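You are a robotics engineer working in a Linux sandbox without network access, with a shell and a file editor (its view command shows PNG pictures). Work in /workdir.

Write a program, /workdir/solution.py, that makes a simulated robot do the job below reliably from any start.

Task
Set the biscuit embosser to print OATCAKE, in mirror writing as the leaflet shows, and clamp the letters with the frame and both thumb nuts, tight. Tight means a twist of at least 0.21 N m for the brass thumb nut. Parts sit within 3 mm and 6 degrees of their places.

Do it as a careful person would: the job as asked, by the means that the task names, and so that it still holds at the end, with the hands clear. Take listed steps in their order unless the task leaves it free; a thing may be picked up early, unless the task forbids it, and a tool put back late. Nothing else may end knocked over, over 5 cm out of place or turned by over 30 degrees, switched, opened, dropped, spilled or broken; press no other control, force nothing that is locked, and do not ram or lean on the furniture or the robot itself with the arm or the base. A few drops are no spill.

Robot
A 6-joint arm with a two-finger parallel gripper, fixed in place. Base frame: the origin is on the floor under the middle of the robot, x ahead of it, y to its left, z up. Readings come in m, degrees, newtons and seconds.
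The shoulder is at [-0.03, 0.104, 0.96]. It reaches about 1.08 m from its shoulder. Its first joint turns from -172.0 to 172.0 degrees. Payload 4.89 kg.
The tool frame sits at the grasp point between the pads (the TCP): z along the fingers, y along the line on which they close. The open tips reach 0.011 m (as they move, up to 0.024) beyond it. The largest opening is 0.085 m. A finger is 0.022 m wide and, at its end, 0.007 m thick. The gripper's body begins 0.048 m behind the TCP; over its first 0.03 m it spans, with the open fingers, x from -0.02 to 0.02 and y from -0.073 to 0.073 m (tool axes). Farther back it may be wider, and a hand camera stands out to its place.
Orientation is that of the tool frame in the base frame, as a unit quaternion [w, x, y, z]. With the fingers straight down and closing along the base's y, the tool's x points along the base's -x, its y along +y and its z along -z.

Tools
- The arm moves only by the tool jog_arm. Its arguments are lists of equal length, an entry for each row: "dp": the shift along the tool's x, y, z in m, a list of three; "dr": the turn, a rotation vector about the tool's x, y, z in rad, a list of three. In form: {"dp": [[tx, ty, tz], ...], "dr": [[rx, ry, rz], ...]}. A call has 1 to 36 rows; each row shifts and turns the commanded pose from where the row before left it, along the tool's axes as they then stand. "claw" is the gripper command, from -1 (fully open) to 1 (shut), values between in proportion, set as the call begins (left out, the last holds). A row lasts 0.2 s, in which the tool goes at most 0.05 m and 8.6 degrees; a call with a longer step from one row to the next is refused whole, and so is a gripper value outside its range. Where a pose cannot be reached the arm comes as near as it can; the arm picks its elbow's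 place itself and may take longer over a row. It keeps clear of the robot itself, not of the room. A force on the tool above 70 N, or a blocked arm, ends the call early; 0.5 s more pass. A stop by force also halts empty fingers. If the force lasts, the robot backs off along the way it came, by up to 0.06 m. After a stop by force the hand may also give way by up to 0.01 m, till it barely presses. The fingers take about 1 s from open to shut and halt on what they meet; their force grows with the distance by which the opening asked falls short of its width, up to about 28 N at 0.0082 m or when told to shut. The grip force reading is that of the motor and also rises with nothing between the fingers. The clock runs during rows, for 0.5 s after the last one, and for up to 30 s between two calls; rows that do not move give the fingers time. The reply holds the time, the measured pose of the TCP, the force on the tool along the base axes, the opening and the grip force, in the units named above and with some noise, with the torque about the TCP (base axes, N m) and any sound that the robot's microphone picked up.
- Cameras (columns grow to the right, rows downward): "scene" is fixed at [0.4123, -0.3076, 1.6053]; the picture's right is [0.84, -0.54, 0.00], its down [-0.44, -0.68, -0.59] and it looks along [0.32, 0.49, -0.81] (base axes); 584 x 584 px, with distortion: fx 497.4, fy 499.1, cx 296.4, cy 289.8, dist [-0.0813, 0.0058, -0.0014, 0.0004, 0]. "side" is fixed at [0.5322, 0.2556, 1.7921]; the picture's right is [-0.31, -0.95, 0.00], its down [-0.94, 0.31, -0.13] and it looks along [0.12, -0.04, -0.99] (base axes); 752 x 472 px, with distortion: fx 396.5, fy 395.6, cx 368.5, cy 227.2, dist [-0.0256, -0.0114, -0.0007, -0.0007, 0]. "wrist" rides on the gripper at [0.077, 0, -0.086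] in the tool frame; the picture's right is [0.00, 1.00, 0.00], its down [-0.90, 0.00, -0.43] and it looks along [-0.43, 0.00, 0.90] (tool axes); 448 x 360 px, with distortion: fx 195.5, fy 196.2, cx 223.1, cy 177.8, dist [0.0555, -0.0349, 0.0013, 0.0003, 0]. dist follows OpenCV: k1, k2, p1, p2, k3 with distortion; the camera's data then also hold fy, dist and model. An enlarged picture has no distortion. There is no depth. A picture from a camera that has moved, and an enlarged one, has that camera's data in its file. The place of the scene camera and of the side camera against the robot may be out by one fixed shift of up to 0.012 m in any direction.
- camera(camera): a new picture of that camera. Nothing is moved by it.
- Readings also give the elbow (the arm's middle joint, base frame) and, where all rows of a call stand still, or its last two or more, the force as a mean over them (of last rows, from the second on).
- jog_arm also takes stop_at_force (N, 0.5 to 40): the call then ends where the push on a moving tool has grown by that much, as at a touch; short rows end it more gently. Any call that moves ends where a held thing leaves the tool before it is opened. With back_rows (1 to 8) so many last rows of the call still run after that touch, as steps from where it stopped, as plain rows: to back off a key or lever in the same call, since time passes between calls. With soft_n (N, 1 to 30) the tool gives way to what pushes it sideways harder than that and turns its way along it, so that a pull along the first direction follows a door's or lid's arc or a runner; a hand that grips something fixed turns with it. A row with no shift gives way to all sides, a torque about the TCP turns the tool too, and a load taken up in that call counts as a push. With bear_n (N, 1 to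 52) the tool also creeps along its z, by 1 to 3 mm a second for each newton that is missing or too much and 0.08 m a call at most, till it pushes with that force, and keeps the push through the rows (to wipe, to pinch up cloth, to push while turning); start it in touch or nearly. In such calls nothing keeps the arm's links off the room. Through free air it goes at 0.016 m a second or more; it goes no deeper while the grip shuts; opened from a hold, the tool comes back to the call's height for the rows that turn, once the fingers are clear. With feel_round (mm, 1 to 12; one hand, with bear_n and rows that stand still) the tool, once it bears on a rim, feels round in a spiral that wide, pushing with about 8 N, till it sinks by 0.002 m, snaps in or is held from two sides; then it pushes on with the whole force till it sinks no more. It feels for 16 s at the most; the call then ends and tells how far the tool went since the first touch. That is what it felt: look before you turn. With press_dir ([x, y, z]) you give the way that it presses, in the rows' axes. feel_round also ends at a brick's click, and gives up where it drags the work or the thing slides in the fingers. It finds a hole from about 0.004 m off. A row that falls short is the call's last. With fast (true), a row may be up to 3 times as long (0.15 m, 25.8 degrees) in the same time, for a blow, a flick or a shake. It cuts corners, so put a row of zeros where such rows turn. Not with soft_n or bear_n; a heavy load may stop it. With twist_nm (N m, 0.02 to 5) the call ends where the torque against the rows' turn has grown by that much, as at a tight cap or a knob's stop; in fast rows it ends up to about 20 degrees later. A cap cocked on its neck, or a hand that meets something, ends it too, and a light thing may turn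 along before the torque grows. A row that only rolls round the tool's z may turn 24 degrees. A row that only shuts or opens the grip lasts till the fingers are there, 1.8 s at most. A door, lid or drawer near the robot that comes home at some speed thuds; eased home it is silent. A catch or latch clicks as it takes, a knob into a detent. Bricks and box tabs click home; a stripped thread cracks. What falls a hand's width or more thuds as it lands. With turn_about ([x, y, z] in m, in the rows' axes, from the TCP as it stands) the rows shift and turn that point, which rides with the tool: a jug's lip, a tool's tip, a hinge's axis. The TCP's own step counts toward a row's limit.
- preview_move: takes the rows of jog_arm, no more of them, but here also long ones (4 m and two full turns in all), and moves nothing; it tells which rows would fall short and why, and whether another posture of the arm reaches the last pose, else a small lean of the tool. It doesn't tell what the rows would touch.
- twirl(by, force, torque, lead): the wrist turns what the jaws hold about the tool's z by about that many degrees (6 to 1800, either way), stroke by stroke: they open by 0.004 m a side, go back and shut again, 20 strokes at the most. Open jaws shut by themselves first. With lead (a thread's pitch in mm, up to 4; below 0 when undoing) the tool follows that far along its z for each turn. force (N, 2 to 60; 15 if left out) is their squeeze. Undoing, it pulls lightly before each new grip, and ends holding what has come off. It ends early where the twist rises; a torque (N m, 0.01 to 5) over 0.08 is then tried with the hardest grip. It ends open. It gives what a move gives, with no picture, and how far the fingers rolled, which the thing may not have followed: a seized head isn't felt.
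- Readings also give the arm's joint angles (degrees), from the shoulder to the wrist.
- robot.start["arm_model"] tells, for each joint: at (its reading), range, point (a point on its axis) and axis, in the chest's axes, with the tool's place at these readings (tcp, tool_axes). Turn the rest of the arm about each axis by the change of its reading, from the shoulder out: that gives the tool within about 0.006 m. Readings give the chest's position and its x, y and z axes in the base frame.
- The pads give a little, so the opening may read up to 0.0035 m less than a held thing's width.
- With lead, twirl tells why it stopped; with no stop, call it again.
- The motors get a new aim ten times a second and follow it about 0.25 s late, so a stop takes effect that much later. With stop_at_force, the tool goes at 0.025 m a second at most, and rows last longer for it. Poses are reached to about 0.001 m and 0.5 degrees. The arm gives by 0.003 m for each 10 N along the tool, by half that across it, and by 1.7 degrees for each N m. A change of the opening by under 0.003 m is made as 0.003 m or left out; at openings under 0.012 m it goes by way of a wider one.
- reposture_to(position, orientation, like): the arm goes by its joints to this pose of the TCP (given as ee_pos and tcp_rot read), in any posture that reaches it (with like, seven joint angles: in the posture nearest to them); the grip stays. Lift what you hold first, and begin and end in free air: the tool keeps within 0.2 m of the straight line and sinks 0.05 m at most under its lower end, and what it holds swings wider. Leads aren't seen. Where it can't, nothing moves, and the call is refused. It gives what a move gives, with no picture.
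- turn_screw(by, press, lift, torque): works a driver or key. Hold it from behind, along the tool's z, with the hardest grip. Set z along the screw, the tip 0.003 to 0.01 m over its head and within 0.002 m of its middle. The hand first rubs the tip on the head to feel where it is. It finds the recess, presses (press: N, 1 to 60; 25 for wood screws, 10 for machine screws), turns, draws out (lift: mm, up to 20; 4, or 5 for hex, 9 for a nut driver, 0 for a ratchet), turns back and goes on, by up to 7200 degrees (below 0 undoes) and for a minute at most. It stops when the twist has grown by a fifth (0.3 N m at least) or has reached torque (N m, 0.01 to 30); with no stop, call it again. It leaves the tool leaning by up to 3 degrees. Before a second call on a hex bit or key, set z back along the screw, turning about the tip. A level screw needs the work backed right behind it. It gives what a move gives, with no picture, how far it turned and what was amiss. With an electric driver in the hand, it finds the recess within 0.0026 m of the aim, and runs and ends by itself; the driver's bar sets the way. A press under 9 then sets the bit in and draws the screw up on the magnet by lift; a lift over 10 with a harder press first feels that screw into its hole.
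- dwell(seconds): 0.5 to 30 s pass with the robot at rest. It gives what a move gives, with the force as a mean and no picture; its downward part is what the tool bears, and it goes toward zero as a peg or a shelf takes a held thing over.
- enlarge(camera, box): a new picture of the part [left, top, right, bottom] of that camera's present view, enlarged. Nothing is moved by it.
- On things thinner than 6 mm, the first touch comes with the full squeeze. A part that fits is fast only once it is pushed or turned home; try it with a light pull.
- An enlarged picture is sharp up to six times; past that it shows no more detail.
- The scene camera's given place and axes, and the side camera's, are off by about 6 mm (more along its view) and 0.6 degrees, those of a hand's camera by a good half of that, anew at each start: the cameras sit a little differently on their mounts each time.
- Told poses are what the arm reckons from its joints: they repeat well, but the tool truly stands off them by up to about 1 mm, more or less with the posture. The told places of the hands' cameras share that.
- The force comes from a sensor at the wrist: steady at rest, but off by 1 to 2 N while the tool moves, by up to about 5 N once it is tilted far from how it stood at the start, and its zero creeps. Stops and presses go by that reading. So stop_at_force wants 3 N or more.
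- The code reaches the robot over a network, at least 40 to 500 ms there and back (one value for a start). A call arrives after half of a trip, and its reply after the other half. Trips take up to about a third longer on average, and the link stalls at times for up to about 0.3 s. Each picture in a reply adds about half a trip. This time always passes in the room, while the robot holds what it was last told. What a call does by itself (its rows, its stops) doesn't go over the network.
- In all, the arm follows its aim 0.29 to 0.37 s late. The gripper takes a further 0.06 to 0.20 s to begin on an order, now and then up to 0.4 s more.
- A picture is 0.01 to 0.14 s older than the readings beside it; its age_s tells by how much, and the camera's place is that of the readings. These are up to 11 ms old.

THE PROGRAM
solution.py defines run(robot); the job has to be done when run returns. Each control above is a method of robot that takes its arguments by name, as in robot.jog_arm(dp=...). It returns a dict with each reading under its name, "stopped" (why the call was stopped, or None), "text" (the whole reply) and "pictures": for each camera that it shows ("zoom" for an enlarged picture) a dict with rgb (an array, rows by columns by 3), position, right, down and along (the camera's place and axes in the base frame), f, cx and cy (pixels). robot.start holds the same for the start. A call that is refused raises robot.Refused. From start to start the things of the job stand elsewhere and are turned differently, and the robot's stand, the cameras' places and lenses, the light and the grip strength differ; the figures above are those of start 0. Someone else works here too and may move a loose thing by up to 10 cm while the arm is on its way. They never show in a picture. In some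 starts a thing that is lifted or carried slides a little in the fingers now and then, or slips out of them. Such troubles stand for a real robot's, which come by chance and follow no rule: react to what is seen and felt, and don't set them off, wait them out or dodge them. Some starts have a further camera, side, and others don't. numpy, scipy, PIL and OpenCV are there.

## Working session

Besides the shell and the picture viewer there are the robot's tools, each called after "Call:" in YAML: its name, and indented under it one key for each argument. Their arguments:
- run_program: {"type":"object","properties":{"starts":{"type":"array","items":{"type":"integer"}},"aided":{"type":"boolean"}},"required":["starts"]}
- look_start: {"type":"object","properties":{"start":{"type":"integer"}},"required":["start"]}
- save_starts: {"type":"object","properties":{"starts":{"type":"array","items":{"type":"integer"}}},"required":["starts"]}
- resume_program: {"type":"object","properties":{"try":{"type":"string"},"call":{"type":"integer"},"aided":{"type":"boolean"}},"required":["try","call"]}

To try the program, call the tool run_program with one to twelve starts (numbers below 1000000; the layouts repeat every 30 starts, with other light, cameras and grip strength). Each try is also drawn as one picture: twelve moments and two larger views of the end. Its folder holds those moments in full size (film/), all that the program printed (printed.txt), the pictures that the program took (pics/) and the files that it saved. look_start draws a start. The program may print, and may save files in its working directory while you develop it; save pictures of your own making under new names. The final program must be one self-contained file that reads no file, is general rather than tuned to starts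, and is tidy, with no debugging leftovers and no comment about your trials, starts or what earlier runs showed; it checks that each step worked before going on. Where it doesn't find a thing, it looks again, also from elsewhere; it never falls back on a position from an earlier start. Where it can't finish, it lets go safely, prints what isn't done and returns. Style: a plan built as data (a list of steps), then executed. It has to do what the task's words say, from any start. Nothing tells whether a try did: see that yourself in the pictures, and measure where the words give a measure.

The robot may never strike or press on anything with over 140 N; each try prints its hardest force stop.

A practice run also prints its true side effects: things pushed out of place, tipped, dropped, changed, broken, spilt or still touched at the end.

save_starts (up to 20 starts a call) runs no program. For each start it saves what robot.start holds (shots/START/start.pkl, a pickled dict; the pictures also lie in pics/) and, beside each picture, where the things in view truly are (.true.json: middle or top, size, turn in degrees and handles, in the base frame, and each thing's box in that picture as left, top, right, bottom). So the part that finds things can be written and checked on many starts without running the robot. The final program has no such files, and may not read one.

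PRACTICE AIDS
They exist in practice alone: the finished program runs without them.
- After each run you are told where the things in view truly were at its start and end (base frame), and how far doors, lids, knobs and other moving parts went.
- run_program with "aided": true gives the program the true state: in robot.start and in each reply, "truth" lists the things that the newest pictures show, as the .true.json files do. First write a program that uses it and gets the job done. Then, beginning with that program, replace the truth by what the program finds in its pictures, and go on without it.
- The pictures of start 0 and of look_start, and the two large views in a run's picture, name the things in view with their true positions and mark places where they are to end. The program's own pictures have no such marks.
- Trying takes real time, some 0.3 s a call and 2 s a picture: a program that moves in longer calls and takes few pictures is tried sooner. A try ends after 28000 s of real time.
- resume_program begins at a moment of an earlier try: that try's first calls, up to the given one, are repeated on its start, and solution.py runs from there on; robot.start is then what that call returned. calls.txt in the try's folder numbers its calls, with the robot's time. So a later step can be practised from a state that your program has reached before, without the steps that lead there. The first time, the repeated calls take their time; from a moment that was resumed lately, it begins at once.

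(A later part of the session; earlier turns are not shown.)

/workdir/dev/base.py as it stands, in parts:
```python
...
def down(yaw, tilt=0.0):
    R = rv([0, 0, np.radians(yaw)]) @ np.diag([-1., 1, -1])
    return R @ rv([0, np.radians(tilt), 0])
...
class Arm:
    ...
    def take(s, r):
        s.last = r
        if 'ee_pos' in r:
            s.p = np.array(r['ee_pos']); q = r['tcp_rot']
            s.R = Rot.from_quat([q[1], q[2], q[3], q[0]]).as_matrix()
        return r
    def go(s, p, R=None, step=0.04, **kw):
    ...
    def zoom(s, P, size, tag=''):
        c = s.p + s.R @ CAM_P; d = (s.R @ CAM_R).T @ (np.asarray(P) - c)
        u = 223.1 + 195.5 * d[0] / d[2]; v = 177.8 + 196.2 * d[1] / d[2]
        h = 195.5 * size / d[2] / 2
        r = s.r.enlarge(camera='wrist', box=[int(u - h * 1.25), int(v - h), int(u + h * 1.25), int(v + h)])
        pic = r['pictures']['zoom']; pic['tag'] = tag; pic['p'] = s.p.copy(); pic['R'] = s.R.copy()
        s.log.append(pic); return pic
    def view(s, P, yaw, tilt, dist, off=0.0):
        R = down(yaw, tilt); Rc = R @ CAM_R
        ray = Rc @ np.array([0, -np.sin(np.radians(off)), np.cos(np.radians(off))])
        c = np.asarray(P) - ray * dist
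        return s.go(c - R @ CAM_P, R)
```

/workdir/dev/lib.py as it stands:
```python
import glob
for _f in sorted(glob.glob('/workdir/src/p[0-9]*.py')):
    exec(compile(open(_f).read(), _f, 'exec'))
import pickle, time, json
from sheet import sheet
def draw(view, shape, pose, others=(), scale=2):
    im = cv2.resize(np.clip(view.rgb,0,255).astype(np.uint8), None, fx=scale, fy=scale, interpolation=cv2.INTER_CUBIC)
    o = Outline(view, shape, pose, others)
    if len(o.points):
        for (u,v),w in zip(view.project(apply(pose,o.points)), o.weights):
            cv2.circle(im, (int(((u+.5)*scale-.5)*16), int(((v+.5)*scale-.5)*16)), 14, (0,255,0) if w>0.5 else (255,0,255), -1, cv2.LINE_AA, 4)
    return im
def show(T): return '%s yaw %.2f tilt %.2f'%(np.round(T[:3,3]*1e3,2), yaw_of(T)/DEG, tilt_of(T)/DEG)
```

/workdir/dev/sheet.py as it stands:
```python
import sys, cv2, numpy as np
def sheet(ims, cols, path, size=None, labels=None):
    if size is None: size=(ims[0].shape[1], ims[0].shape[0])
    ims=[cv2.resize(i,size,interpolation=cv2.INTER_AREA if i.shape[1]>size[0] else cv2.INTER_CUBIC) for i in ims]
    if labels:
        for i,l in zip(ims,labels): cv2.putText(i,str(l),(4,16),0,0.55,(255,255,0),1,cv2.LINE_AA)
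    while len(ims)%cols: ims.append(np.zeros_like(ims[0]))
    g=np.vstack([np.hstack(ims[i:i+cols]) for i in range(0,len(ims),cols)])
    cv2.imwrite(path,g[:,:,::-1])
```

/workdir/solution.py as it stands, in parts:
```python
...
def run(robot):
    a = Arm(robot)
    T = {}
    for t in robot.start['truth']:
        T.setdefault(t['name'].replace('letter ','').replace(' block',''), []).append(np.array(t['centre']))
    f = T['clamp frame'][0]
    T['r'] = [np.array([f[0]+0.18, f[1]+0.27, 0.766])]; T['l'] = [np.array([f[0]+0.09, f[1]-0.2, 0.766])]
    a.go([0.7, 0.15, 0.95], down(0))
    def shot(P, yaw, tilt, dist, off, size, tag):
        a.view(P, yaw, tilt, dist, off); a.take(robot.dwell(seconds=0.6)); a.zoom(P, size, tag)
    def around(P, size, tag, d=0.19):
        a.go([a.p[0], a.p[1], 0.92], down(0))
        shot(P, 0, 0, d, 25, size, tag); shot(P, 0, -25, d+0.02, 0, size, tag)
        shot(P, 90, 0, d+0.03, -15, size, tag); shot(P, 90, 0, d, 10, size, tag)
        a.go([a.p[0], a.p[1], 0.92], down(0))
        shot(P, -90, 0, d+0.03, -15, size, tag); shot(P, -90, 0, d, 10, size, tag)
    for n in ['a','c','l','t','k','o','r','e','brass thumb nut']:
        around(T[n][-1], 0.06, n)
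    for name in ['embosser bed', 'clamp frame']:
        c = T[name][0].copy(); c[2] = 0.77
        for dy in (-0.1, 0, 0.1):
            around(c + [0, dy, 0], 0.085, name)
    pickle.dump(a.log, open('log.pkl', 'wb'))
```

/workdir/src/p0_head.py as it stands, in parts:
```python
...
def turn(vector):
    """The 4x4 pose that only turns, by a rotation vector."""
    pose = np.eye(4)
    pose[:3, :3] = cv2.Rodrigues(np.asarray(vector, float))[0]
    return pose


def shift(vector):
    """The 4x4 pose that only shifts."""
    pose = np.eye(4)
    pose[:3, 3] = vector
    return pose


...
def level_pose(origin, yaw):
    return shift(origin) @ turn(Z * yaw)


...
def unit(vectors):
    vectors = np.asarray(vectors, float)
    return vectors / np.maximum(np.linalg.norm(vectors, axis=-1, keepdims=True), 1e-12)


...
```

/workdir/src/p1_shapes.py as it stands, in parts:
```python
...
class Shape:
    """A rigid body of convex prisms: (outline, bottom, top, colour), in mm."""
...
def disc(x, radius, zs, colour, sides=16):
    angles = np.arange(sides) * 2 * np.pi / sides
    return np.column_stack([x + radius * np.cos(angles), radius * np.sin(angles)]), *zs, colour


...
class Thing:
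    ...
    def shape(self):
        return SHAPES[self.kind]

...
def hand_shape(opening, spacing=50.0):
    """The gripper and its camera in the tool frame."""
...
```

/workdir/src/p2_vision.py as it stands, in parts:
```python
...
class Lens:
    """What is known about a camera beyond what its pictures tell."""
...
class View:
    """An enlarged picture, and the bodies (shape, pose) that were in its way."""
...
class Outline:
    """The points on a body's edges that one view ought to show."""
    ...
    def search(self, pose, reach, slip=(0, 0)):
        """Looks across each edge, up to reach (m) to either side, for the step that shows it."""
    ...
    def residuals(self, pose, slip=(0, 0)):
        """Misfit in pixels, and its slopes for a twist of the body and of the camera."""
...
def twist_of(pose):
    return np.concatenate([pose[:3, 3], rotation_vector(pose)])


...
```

```bash
cd /workdir/dev && cat > geo.py <<'EOF'
from lib import *
L=pickle.load(open('../runs/007_start19/log.pkl','rb'))
lens=Lens()
V={}
for p in L:
    Tt=shift(p['p']); Tt[:3,:3]=p['R']
    V.setdefault(p['tag'],[]).append(View(p,lens,(hand_shape(0.085),Tt)))
P0=dict(a=(.613,-.113,.75,-21),c=(.83,.374,.75,149),l=(.715,.05,.75,-81),t=(.738,.605,.75,34),k=(.532,.473,.74,54),o=(.855,.428,.75,122),r=(.805,.52,.75,-94),e=(.829,-.095,.75,88))
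def geo_fit(make, x0, views, guess, iters=4, play=FREE, sig=1.0):
    x=np.array(x0,float); T=guess
    for it in range(iters):
        S=make(x); T,s=fit(S,T,views,play=play,reaches=(2,1,.6))
        S2=[make(x+np.eye(len(x))[k]*1e-4) for k in range(len(x))]
        rows=[];res=[];W=[]
        for i,v in enumerate(views):
            o=Outline(v,S,T,()); 
            if len(o.points)<8: continue
            o.search(T,(1.5 if it<2 else 0.7)*MM); m,b,c=o.residuals(T)
            idx=np.array([np.argmin(np.linalg.norm(S.edge_points-p,axis=1)+(S.edge_numbers!=n)) for p,n in zip(o.points,o.numbers)])
            G=np.zeros((len(m),len(x)))
            for k,s2 in enumerate(S2):
                if len(s2.edge_points)==len(S.edge_points): G[:,k]=np.sum(b[:,:3]*(s2.edge_points-S.edge_points)[idx],1)/1e-4
            sl=np.zeros((len(m),2*len(views))); sl[:,2*i:2*i+2]=o.normals
            rows.append(np.hstack([G,b,sl])); res.append(m); W.append(o.weights*o.trust)
        A=np.vstack(rows); r=np.concatenate(res); W=np.concatenate(W); d=np.zeros(A.shape[1])
        pr=np.r_[np.full(len(x),1/sig**2),np.array(play)**-2.,np.full(2*len(views),1/0.7**2)]
        for _ in range(6):
            w=W/(1+((r+A@d)/1.5)**2); d=-np.linalg.solve(A.T@(A*w[:,None])+np.diag(pr),A.T@(w*r))
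        x=x+d[:len(x)]; T=T@shift(d[len(x):len(x)+3])@turn(d[len(x)+3:len(x)+6])
    return x,T,s
if __name__=='__main__':
    def mkblock(lines):
        def make(x):
            def st(a,b):
                way=unit(np.subtract(b,a)); side=x[5]*np.array([-way[1],way[0]]); a=a-x[6]*way; b=b+x[6]*way
                return [a-side,b-side,b+side,a+side],x[4],x[7],RED
            return Shape([box((-x[0],x[0]),(-x[1],x[1]),(0,x[2]),WHITE),box((-x[0],x[0]),(-x[3],x[3]),(x[2],x[4]),WHITE)]+[st(*p) for l in lines for p in zip(l,l[1:])],1.013,0.5)
        return make
    x0=[11,18,10,13,28,1.5,.75,31]
    for n in 'tace':
        S=mkblock(GLYPHS[n.upper()])(x0); p=P0[n]
        T,s=fit(S,level_pose(p[:3],p[3]*DEG),V[n],calibrate=True,reaches=(6,4,3,2,1.5,.8,.5)); print(n,show(T),s,np.round(twist_of(lens.mount)*1e3,2))
    for n in 'tkolae':
        p=P0[n]; x,T,s=geo_fit(mkblock(GLYPHS[n.upper()]),x0,V[n],level_pose(p[:3],p[3]*DEG)); print(n,np.round(x,2),show(T),round(s,2))
    pickle.dump(lens.mount,open('mount19.pkl','wb'))
    def mkbed(x):
        a,b,h1,h2,pw,pitch,dv,sx,sr,sh,end=x
        pr=[box((-a,a),(-b,b),(0,h1),STEEL)]
        for s in (-1,1):
            pr+=[box((-a,a),(s*pw,s*b),(h1,h2),STEEL),box((s*end,s*a),(-pw,pw),(h1,h2),STEEL),disc(s*sx,sr,(h2,sh),STEEL)]
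        for q in (np.arange(6)-2.5)*pitch: pr.append(box((q-dv,q+dv),(-pw,pw),(h1,h2),STEEL))
        return Shape(pr,2.013,0.5)
    x,T,s=geo_fit(mkbed,[130,30,10,20,18.6,26.2,1.5,111.7,4,47,90.2],V['embosser bed'],level_pose([.765,.25,.75],-90*DEG),6); print(np.round(x,2),show(T),s)
    ims=[draw(v,mkbed(x),T) for v in [V['embosser bed'][i] for i in (0,1,2,4,8,9)]]
    sheet(ims,3,'a.png',(672,537))
    def mkframe(x):
        a,b,wx,wy,h,sx,hr=x; pr=[]
        for s in (-1,1): pr+=[box((-wx,wx),(s*wy,s*b),(0,h),GREEN),box((s*wx,s*a),(-b,b),(0,h),GREEN),disc(s*sx,hr,(h,h+.02),HOLE)]
        return Shape(pr,2.013,0.3)
    x,T,s=geo_fit(mkframe,[128,26,91.5,14,6,111.7,4.8],V['clamp frame'],level_pose([.625,.25,.764],-90*DEG)); print(np.round(x,2),show(T),s)
    def mknut(x): return Shape([disc(0,x[0],(0,x[1]),BRASS,12),disc(0,x[2],(x[1],x[1]+.02),HOLE)],1.013)
    x,T,s=geo_fit(mknut,[15,16,4.3],V['brass thumb nut'],level_pose([.679,-.002,.75],25*DEG)); print(np.round(x,2),show(T),s)
EOF
python3 geo.py
```

```text
t [737.13 604.38 750.56] yaw 34.07 tilt 0.37 0.9018542720082721 [-1.22 -1.01 -3.18  8.79 -6.78 -2.38]
a [ 612.28 -113.77  749.7 ] yaw -21.23 tilt 0.55 0.8995857138753539 [-1.17 -1.12 -2.46  9.96 -6.68 -0.2 ]
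c [829.07 373.36 749.97] yaw 149.23 tilt 0.19 0.8798308192630337 [-0.83 -1.74 -2.98  6.76 -8.04  0.01]
e [828.22 -95.63 748.76] yaw 87.89 tilt 0.56 0.8056141703724171 [-0.97 -2.67 -1.04  6.11 -7.42 -1.46]
t [10.96 17.96  9.29 12.99 27.47  1.41  0.73 30.69] [737.08 604.32 749.01] yaw 34.06 tilt 0.37 0.92
k [10.93 17.94  9.45 12.97 27.55  1.43  0.81 30.71] [531.1  472.26 739.1 ] yaw 53.36 tilt 1.05 0.84
o [11.07 18.08  8.92 12.99 27.24  1.28  0.72 30.76] [854.15 427.44 748.96] yaw 121.91 tilt 0.27 0.85
l [11.03 18.1   9.03 12.88 27.25  1.43  0.88 30.3 ] [714.16  49.47 749.06] yaw -80.95 tilt 0.47 0.94
a [11.02 18.04  9.1  13.01 27.43  1.41  0.81 30.64] [ 612.25 -113.75  748.7 ] yaw -21.19 tilt 0.50 0.9
e [10.95 18.05  9.31 12.96 27.4   1.44  1.35 30.56] [828.21 -95.72 749.19] yaw 87.96 tilt 1.25 0.88
[129.97  30.05  11.48  19.13  19.19  26.     1.49 112.12   4.05  46.42
  89.65] [764.38 249.34 748.92] yaw -90.00 tilt 0.33 0.8931054101389974
[128.    25.95  92.13  13.96   5.68 112.06   4.94] [624.16 249.26 762.88] yaw -90.00 tilt 0.15 0.9086462919353041
[15.04 11.08  4.35] [678.21  -2.75 753.56] yaw 25.06 tilt 0.02 0.9449749107563322
```

View /workdir/dev/a.png

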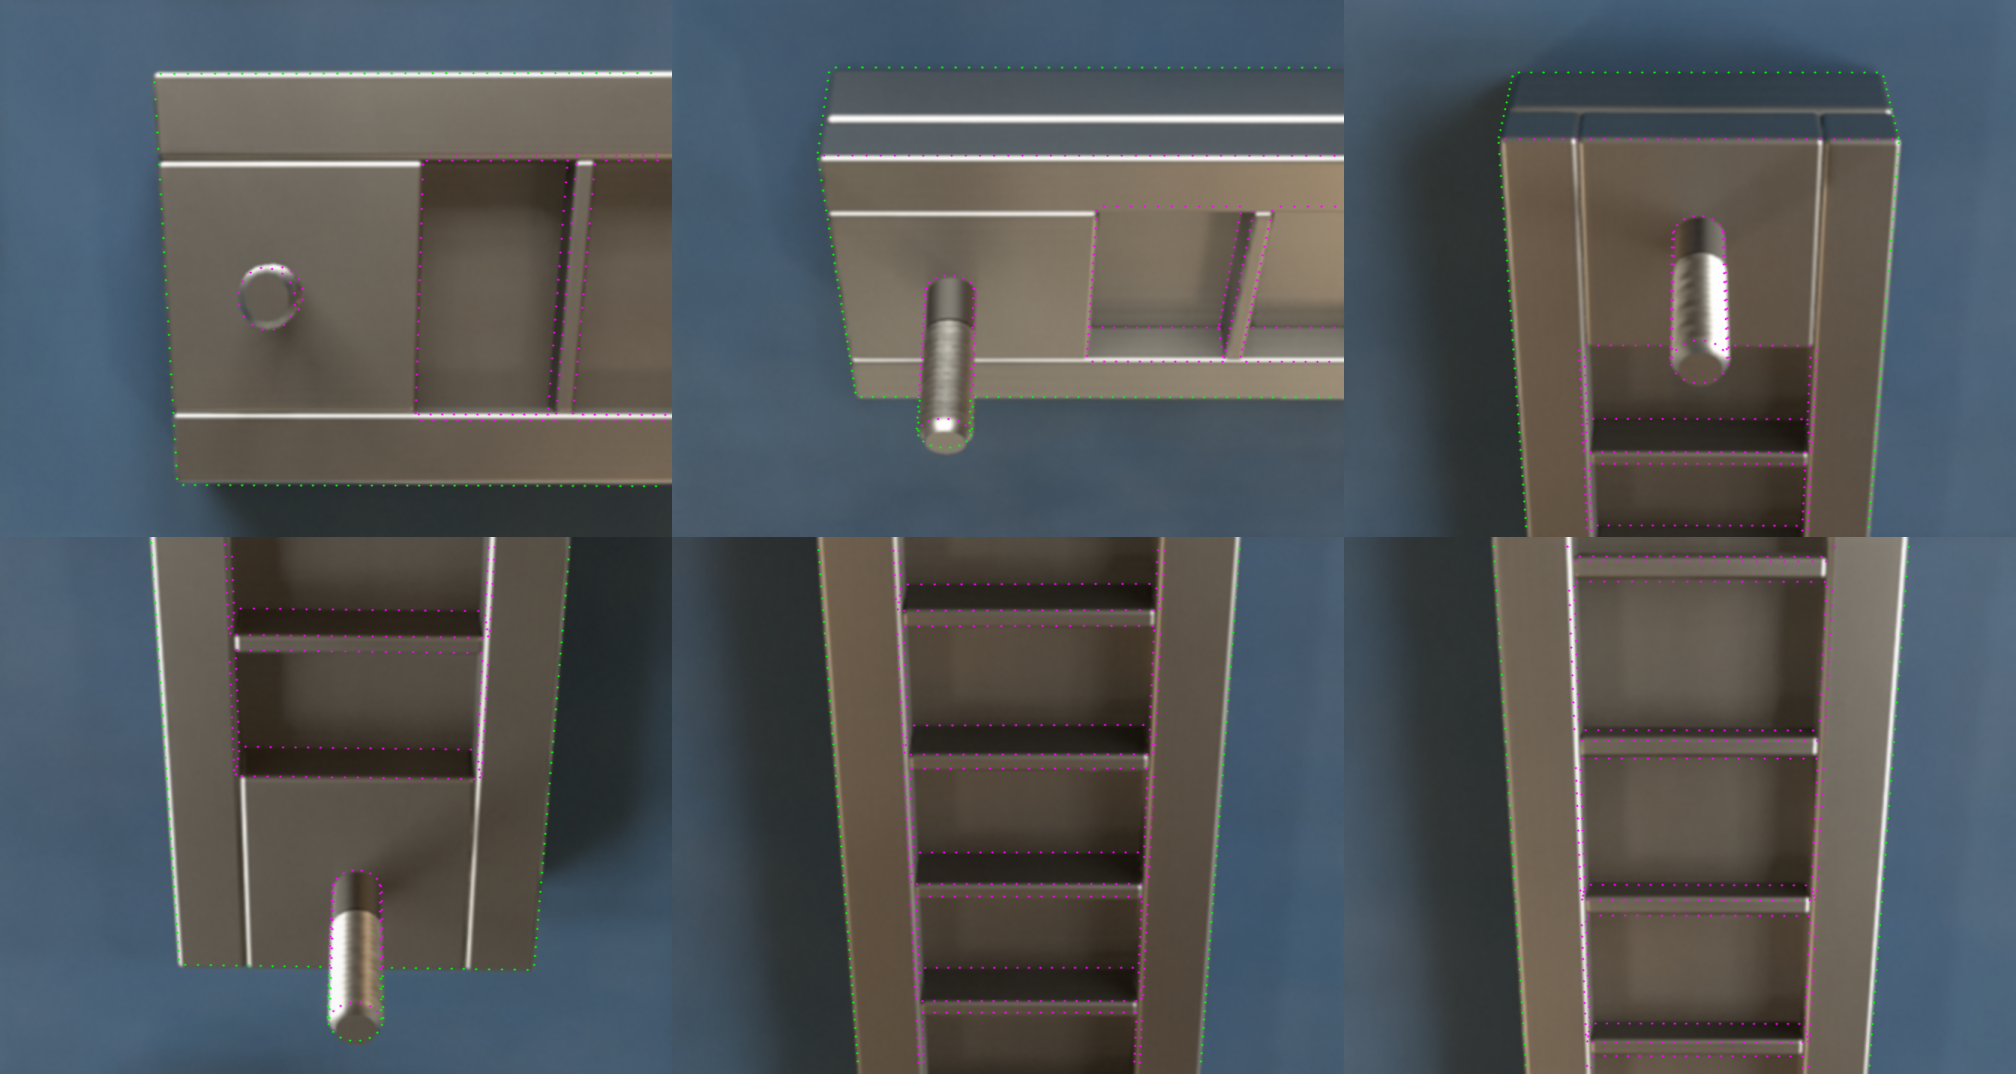

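```bash
cd /workdir && cat dev/base.py > solution.py; cat >> solution.py <<'EOF'
def run(robot):
    a = Arm(robot)
    sc=robot.start['pictures']['scene']
    nuts=[t for t in robot.start['truth'] if 'nut' in t['name']]
    for t in nuts:
        d=np.array([sc['right'],sc['down'],sc['along']])@(np.array(t['centre'])-sc['position'])
        u=sc['cx']+sc['f']*d[0]/d[2]; v=sc['cy']+sc['f']*d[1]/d[2]
        r=robot.enlarge(camera='scene', box=[u-30,v-30,u+30,v+30]); p=r['pictures']['zoom']; p['p']=a.p; p['R']=a.R; p['tag']='scene'; a.log.append(p)
    P=np.array(nuts[0]['centre'])
    a.go([P[0],P[1],0.95],down(0))
    for yaw,tilt,d,off in ((0,0,0.19,25),(0,-20,0.2,0),(-90,0,0.23,-15),(90,0,0.23,-15)):
        a.go([a.p[0],a.p[1],0.92],down(0))
        a.view(P, yaw, tilt, d, off); a.take(robot.dwell(seconds=0.6)); a.zoom(P, 0.06, 'nut')
    pickle.dump(a.log, open('log.pkl', 'wb'))
EOF
```

```text
(no output)
```

Call:
run_program:
  starts: [10,14]
  aided: true

```text
start 10: the program ran to its end; ended at 25 s after 19 calls; force stops 0; side effects: none; picture: runs/008_start10/film.png
truly, at the start (base frame, m): embosser bed middle [0.815, 0.15, 0.774], turned -90.0 degrees; letter o block middle [0.925, 0.231, 0.766], turned -47.0 degrees; letter a block middle [0.751, 0.009, 0.766], turned 22.0 degrees; letter t block middle [0.863, 0.469, 0.765], turned 30.0 degrees; letter c block middle [0.883, 0.169, 0.766], turned -6.0 degrees; letter a block middle [0.711, -0.123, 0.766], turned -69.0 degrees; letter k block middle [0.572, 0.463, 0.751], turned 168.0 degrees; letter e block middle [0.939, -0.147, 0.766], turned 7.0 degrees; clamp frame middle [0.675, 0.15, 0.767], turned -90.0 degrees; brass thumb nut middle [0.599, 0.153, 0.754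], turned 105.0 degrees; brass thumb nut middle [0.585, 0.006, 0.748], turned 55.0 degrees
truly, at the end (base frame, m): embosser bed middle [0.815, 0.15, 0.774], turned -90.0 degrees; letter o block middle [0.925, 0.231, 0.766], turned -47.0 degrees; letter a block middle [0.751, 0.009, 0.766], turned 22.0 degrees; letter t block middle [0.863, 0.469, 0.765], turned 30.0 degrees; letter c block middle [0.883, 0.169, 0.766], turned -6.0 degrees; letter a block middle [0.711, -0.123, 0.766], turned -69.0 degrees; letter k block middle [0.572, 0.463, 0.751], turned 168.0 degrees; letter e block middle [0.939, -0.147, 0.766], turned 7.0 degrees; clamp frame middle [0.675, 0.15, 0.767], turned -90.0 degrees; brass thumb nut middle [0.599, 0.153, 0.754], turned 105.0 degrees; brass thumb nut middle [0.585, 0.006, 0.748], turned 55.0 degrees; blue prep board middle [0.785, 0.15, 0.752], turned -90.0 degrees; letter l block middle [0.765, -0.05, 0.766], turned -81.0 degrees; letter r block middle [0.855, 0.42, 0.766], turned -94.0 degrees
go [0.599 0.153 0.95 ] err mm [-0.7  0.3  0.3] deg [0. 0. 0.] None [2.1, 13.1, 0.0, 104.5, 117.6, 90.0, 2.0] [-0.9, 0.5, 0.1] 0.0853
go [0.5983 0.1533 0.92  ] err mm [ 0.1  0.1 -0.3] deg [0. 0. 0.] None [2.1, 15.2, 0.0, 106.9, 122.1, 90.0, 2.0] [-0.4, -0.7, 0.0] 0.0853
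go [0.6743 0.153  0.858 ] err mm [ 0.7 -0.4 -0.7] deg [0.11 0.11 0.  ] None [1.7, 28.8, 0.0, 97.7, 126.4, 90.1, 1.7] [-0.5, 0.1, 0.7] 0.0853
go [0.6749 0.1527 0.92  ] err mm [-0.2 -0.3  0.2] deg [ 0.   -0.11  0.  ] None [1.7, 24.1, 0.0, 94.2, 118.4, 90.0, 1.7] [-0.5, 0.0, -0.5] 0.0853
go [0.5581 0.153  0.8397] err mm [ 0.2 -0.1  0.7] deg [0.  0.3 0. ] None [2.6, 16.6, 0.0, 131.4, 167.7, 90.9, 2.4] [-0.9, 0.0, -0.1] 0.0853
go [0.5583 0.153  0.92  ] err mm [-0.9  0.2  0.1] deg [ 0.   -0.46 -0.11] None [2.2, 10.1, 0.0, 113.5, 124.2, 90.1, 2.2] [0.2, 0.2, -0.5] 0.0853
go [0.599  0.2254 0.8429] err mm [-0.3  0.2  0.1] deg [ 0.32 -0.16 -0.08] None [9.5, 24.6, 0.0, 107.1, 131.4, 90.1, 99.3] [-0.1, -0.4, -0.1] 0.0853
go [0.5987 0.2255 0.92  ] err mm [0.4 0.2 0. ] deg [ 0.   -0.34  0.34] None [9.5, 18.1, 0.0, 103.0, 121.4, 90.0, 9.8] [-0.2, 0.0, -0.1] 0.0853
go [0.599  0.0806 0.8429] err mm [ 0.4 -0.5 -0.2] deg [-0.16 -0.16 -0.32] None [-5.9, 20.4, 0.0, 113.8, 134.0, 89.8, -96.2] [0.0, 0.5, -0.1] 0.0853

start 14: the program ran to its end; ended at 25 s after 19 calls; force stops 0; side effects: none; picture: runs/008_start14/film.png
truly, at the start (base frame, m): embosser bed middle [0.947, 0.213, 0.774], turned -83.0 degrees; letter o block middle [0.91, 0.396, 0.766], turned 102.0 degrees; letter a block middle [0.898, -0.01, 0.766], turned 175.0 degrees; letter t block middle [0.85, 0.529, 0.765], turned 27.0 degrees; letter c block middle [0.854, 0.138, 0.766], turned -74.0 degrees; letter a block middle [0.679, -0.073, 0.766], turned -100.0 degrees; letter k block middle [0.652, 0.167, 0.761], turned -54.0 degrees; letter e block middle [0.858, -0.101, 0.766], turned 154.0 degrees; clamp frame middle [0.725, 0.25, 0.767], turned -90.0 degrees; brass thumb nut middle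 [0.657, 0.423, 0.753], turned -105.0 degrees; brass thumb nut middle [0.657, 0.004, 0.753], turned -36.0 degrees
truly, at the end (base frame, m): embosser bed middle [0.947, 0.213, 0.774], turned -83.0 degrees; letter o block middle [0.91, 0.396, 0.766], turned 102.0 degrees; letter a block middle [0.898, -0.01, 0.766], turned 175.0 degrees; letter t block middle [0.85, 0.529, 0.765], turned 27.0 degrees; letter c block middle [0.854, 0.138, 0.766], turned -74.0 degrees; letter a block middle [0.679, -0.073, 0.766], turned -100.0 degrees; letter k block middle [0.652, 0.167, 0.761], turned -54.0 degrees; letter e block middle [0.858, -0.101, 0.766], turned 154.0 degrees; clamp frame middle [0.725, 0.25, 0.767], turned -90.0 degrees; brass thumb nut middle [0.657, 0.423, 0.753], turned -105.0 degrees; brass thumb nut middle [0.657, 0.004, 0.753], turned -36.0 degrees; blue prep board middle [0.835, 0.25, 0.752], turned -90.0 degrees; letter r block middle [0.905, 0.52, 0.766], turned -94.0 degrees; letter l block middle [0.815, 0.05, 0.766], turned -81.0 degrees
go [0.657 0.423 0.95 ] err mm [0.5 0.1 0.1] deg [-0.11  0.11  0.11] None [24.7, 35.2, 0.0, 71.9, 107.0, 89.8, 24.8] [0.2, -0.5, 0.2] 0.0853
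go [0.6575 0.4231 0.92  ] err mm [ 0.  -0.1  0.7] deg [-0.11  0.    0.11] None [24.7, 36.5, 0.0, 74.2, 110.7, 89.9, 24.8] [0.6, -0.9, 0.8] 0.0853
go [0.7323 0.423  0.857 ] err mm [-0.1 -0.6 -1. ] deg [ 0.46  0.   -0.34] None [22.6, 48.5, 0.0, 62.9, 111.2, 90.4, 22.2] [-0.1, 0.1, 1.1] 0.0853
go [0.7321 0.4225 0.92  ] err mm [-0.1  0.4 -0.2] deg [0.   0.11 0.11] None [22.4, 45.4, 0.0, 58.8, 104.1, 89.9, 22.5] [-0.7, 0.6, 0.3] 0.0853
go [0.6161 0.423  0.8387] err mm [0.5 0.3 0.6] deg [-0.45 -0.28  0.08] None [29.5, 34.9, 0.0, 99.3, 152.2, 99.4, 28.0] [0.5, 0.4, 1.5] 0.0853
go [0.6166 0.4234 0.92  ] err mm [-0.1 -0.4 -0.4] deg [ 0.23 -0.23  0.  ] None [26.3, 32.3, 0.0, 81.4, 113.9, 90.3, 26.3] [0.2, -0.3, -0.1] 0.0853
go [0.657  0.4954 0.8419] err mm [-0.2 -0.  -0.1] deg [ 0.24  0.24 -0.16] None [29.7, 46.8, 0.0, 68.5, 115.2, 89.8, 119.5] [-0.3, -0.2, 0.7] 0.0853
go [0.6568 0.4954 0.92  ] err mm [ 0.1  0.1 -0.2] deg [-0.11  0.11  0.23] None [29.7, 42.7, 0.0, 63.7, 106.3, 89.9, 30.0] [0.7, 0.8, 0.1] 0.0853
go [0.657  0.3506 0.8419] err mm [0.2 0.3 0.3] deg [0.08 0.08 0.16] None [19.3, 36.5, 0.0, 87.1, 123.8, 90.0, -70.5] [0.3, 1.1, 0.0] 0.0853
```

```bash
cd /workdir/dev; ls ../runs; python3 -c "
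import pickle,glob
from sheet import *
ims=[]
for f in sorted(glob.glob('../runs/00[89]*/log.pkl')): ims+=[p['rgb'] for p in pickle.load(open(f,'rb'))]
sheet(ims,6,'a.png',(336,280))
"
```

```text
003_start8
004_start1
005_start8
006_start8
007_start19
008_start10
008_start14
```

View /workdir/dev/a.png

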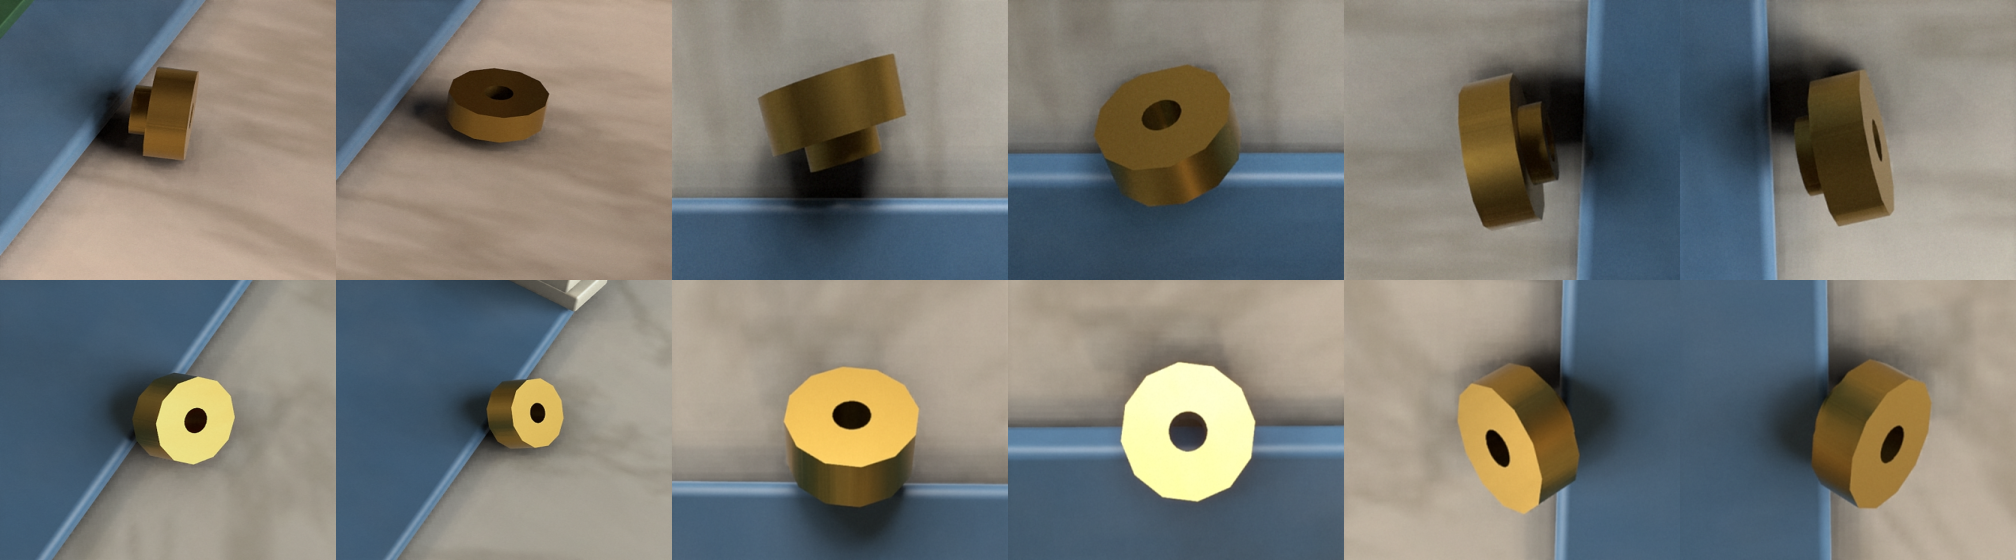

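```bash
cd /workdir/dev && cat > geo2.py <<'EOF'
from geo import *
lens.mount=pickle.load(open('mount19.pkl','rb'))
np.set_printoptions(suppress=True,linewidth=200)
def mkblock(lines,bev):
    def make(x):
        def st(a,b):
            way=unit(np.subtract(b,a)); side=x[5]*np.array([-way[1],way[0]]); a=a-x[6]*way; b=b+x[6]*way
            return [a-side,b-side,b+side,a+side],x[4],x[7],RED
        return Shape([box((-x[0],x[0]),(-x[1],x[1]),(0,x[2]),WHITE),box((-x[0],x[0]),(-x[3],x[3]),(x[2],x[4]),WHITE)]+[st(*p) for l in lines for p in zip(l,l[1:])],1.013,bev)
    return make
for bev in (0,.5,1.):
    p=P0['t']; x,T,s=geo_fit(mkblock(GLYPHS['T'],bev),[11,18,10,13,28,1.5,.75,31],V['t'],level_pose(p[:3],p[3]*DEG)); print(bev,np.round(x,2),show(T),round(s,2))
ims=[]
for n in 'tkolaecr':
    lines=GLYPHS[n.upper()]; pts=sorted({q for l in lines for q in l})
    def make(x):
        P=dict(zip(pts,x.reshape(-1,2)))
        def st(a,b):
            way=unit(np.subtract(b,a)); side=1.4*np.array([-way[1],way[0]]); a=a-.75*way; b=b+.75*way
            return [a-side,b-side,b+side,a+side],28,31,RED
        return Shape([box((-11,11),(-18,18),(0.5,10),WHITE),box((-11,11),(-13,13),(10,28),WHITE)]+[st(P[a],P[b]) for l in lines for a,b in zip(l,l[1:])],1.013,.5)
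    p=P0[n]; x,T,s=geo_fit(make,np.ravel(pts),V[n],level_pose(p[:3],p[3]*DEG),6,play=LEVEL)
    P=dict(zip(pts,np.round(x.reshape(-1,2),2).tolist())); print(n,[[P[q] for q in l] for l in lines],show(T),round(s,2))
    ims.append(draw(V[n][0],make(x),T,scale=3)[200:-200,350:-350])
sheet(ims,4,'a.png',(480,500))
EOF
python3 geo2.py
```

```text
0 [10.81 17.86  9.12 12.86 27.36  1.3   0.61 30.41] [737.04 604.29 749.22] yaw 34.07 tilt 0.27 0.92
0.5 [10.96 17.96  9.29 12.99 27.47  1.41  0.73 30.69] [737.08 604.32 749.01] yaw 34.06 tilt 0.37 0.92
1.0 [11.08 18.06  9.43 13.13 27.54  1.51  0.83 30.97] [737.1  604.33 748.83] yaw 34.07 tilt 0.40 0.92
t [[[-7.09, 9.01], [6.9, 9.11]], [[-0.08, 8.16], [-0.1, -9.14]]] [737.   604.39 748.34] yaw 34.02 tilt 0.00 0.9
k [[[6.17, 9.24], [6.11, -9.12]], [[6.52, -1.63], [-6.29, 9.22]], [[1.71, 2.83], [-6.95, -9.04]]] [531.06 472.35 738.41] yaw 53.88 tilt 0.00 0.91
o [[[-3.16, 9.14], [3.11, 9.16], [6.91, 4.52], [6.77, -4.58], [3.07, -8.96], [-3.01, -8.98], [-6.83, -4.51], [-6.87, 4.46], [-3.16, 9.14]]] [853.97 427.38 748.7 ] yaw 121.91 tilt 0.00 0.85
l [[[5.39, 9.1], [5.47, -9.17], [-6.31, -9.11]]] [714.04  49.51 748.4 ] yaw -81.04 tilt 0.00 0.91
a [[[-6.88, -9.16], [-0.05, 9.16], [6.77, -9.2]], [[-2.46, -3.16], [5.07, -3.28]]] [ 612.08 -113.79  748.37] yaw -21.14 tilt 0.00 0.9
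e [[[-6.32, 9.14], [6.16, 9.16], [6.17, -8.89], [-6.35, -8.84]], [[5.65, 0.17], [-3.61, 0.13]]] [828.13 -95.6  748.67] yaw 87.98 tilt 0.00 0.94
c [[[-6.86, 5.32], [-3.32, 9.08], [3.31, 9.03], [6.95, 4.43], [6.92, -4.47], [3.14, -9.15], [-3.42, -9.07], [-6.83, -5.19]]] [828.98 373.26 748.42] yaw 149.37 tilt 0.00 0.89
r [[[6.12, -9.29], [6.12, 8.91], [-3.47, 8.93], [-6.18, 6.26], [-6.24, 2.23], [-3.68, -0.02], [6.68, -0.19]], [[-0.41, 0.17], [-6.6, -9.24]]] [803.92 519.22 748.72] yaw -93.94 tilt 0.00 0.89
```

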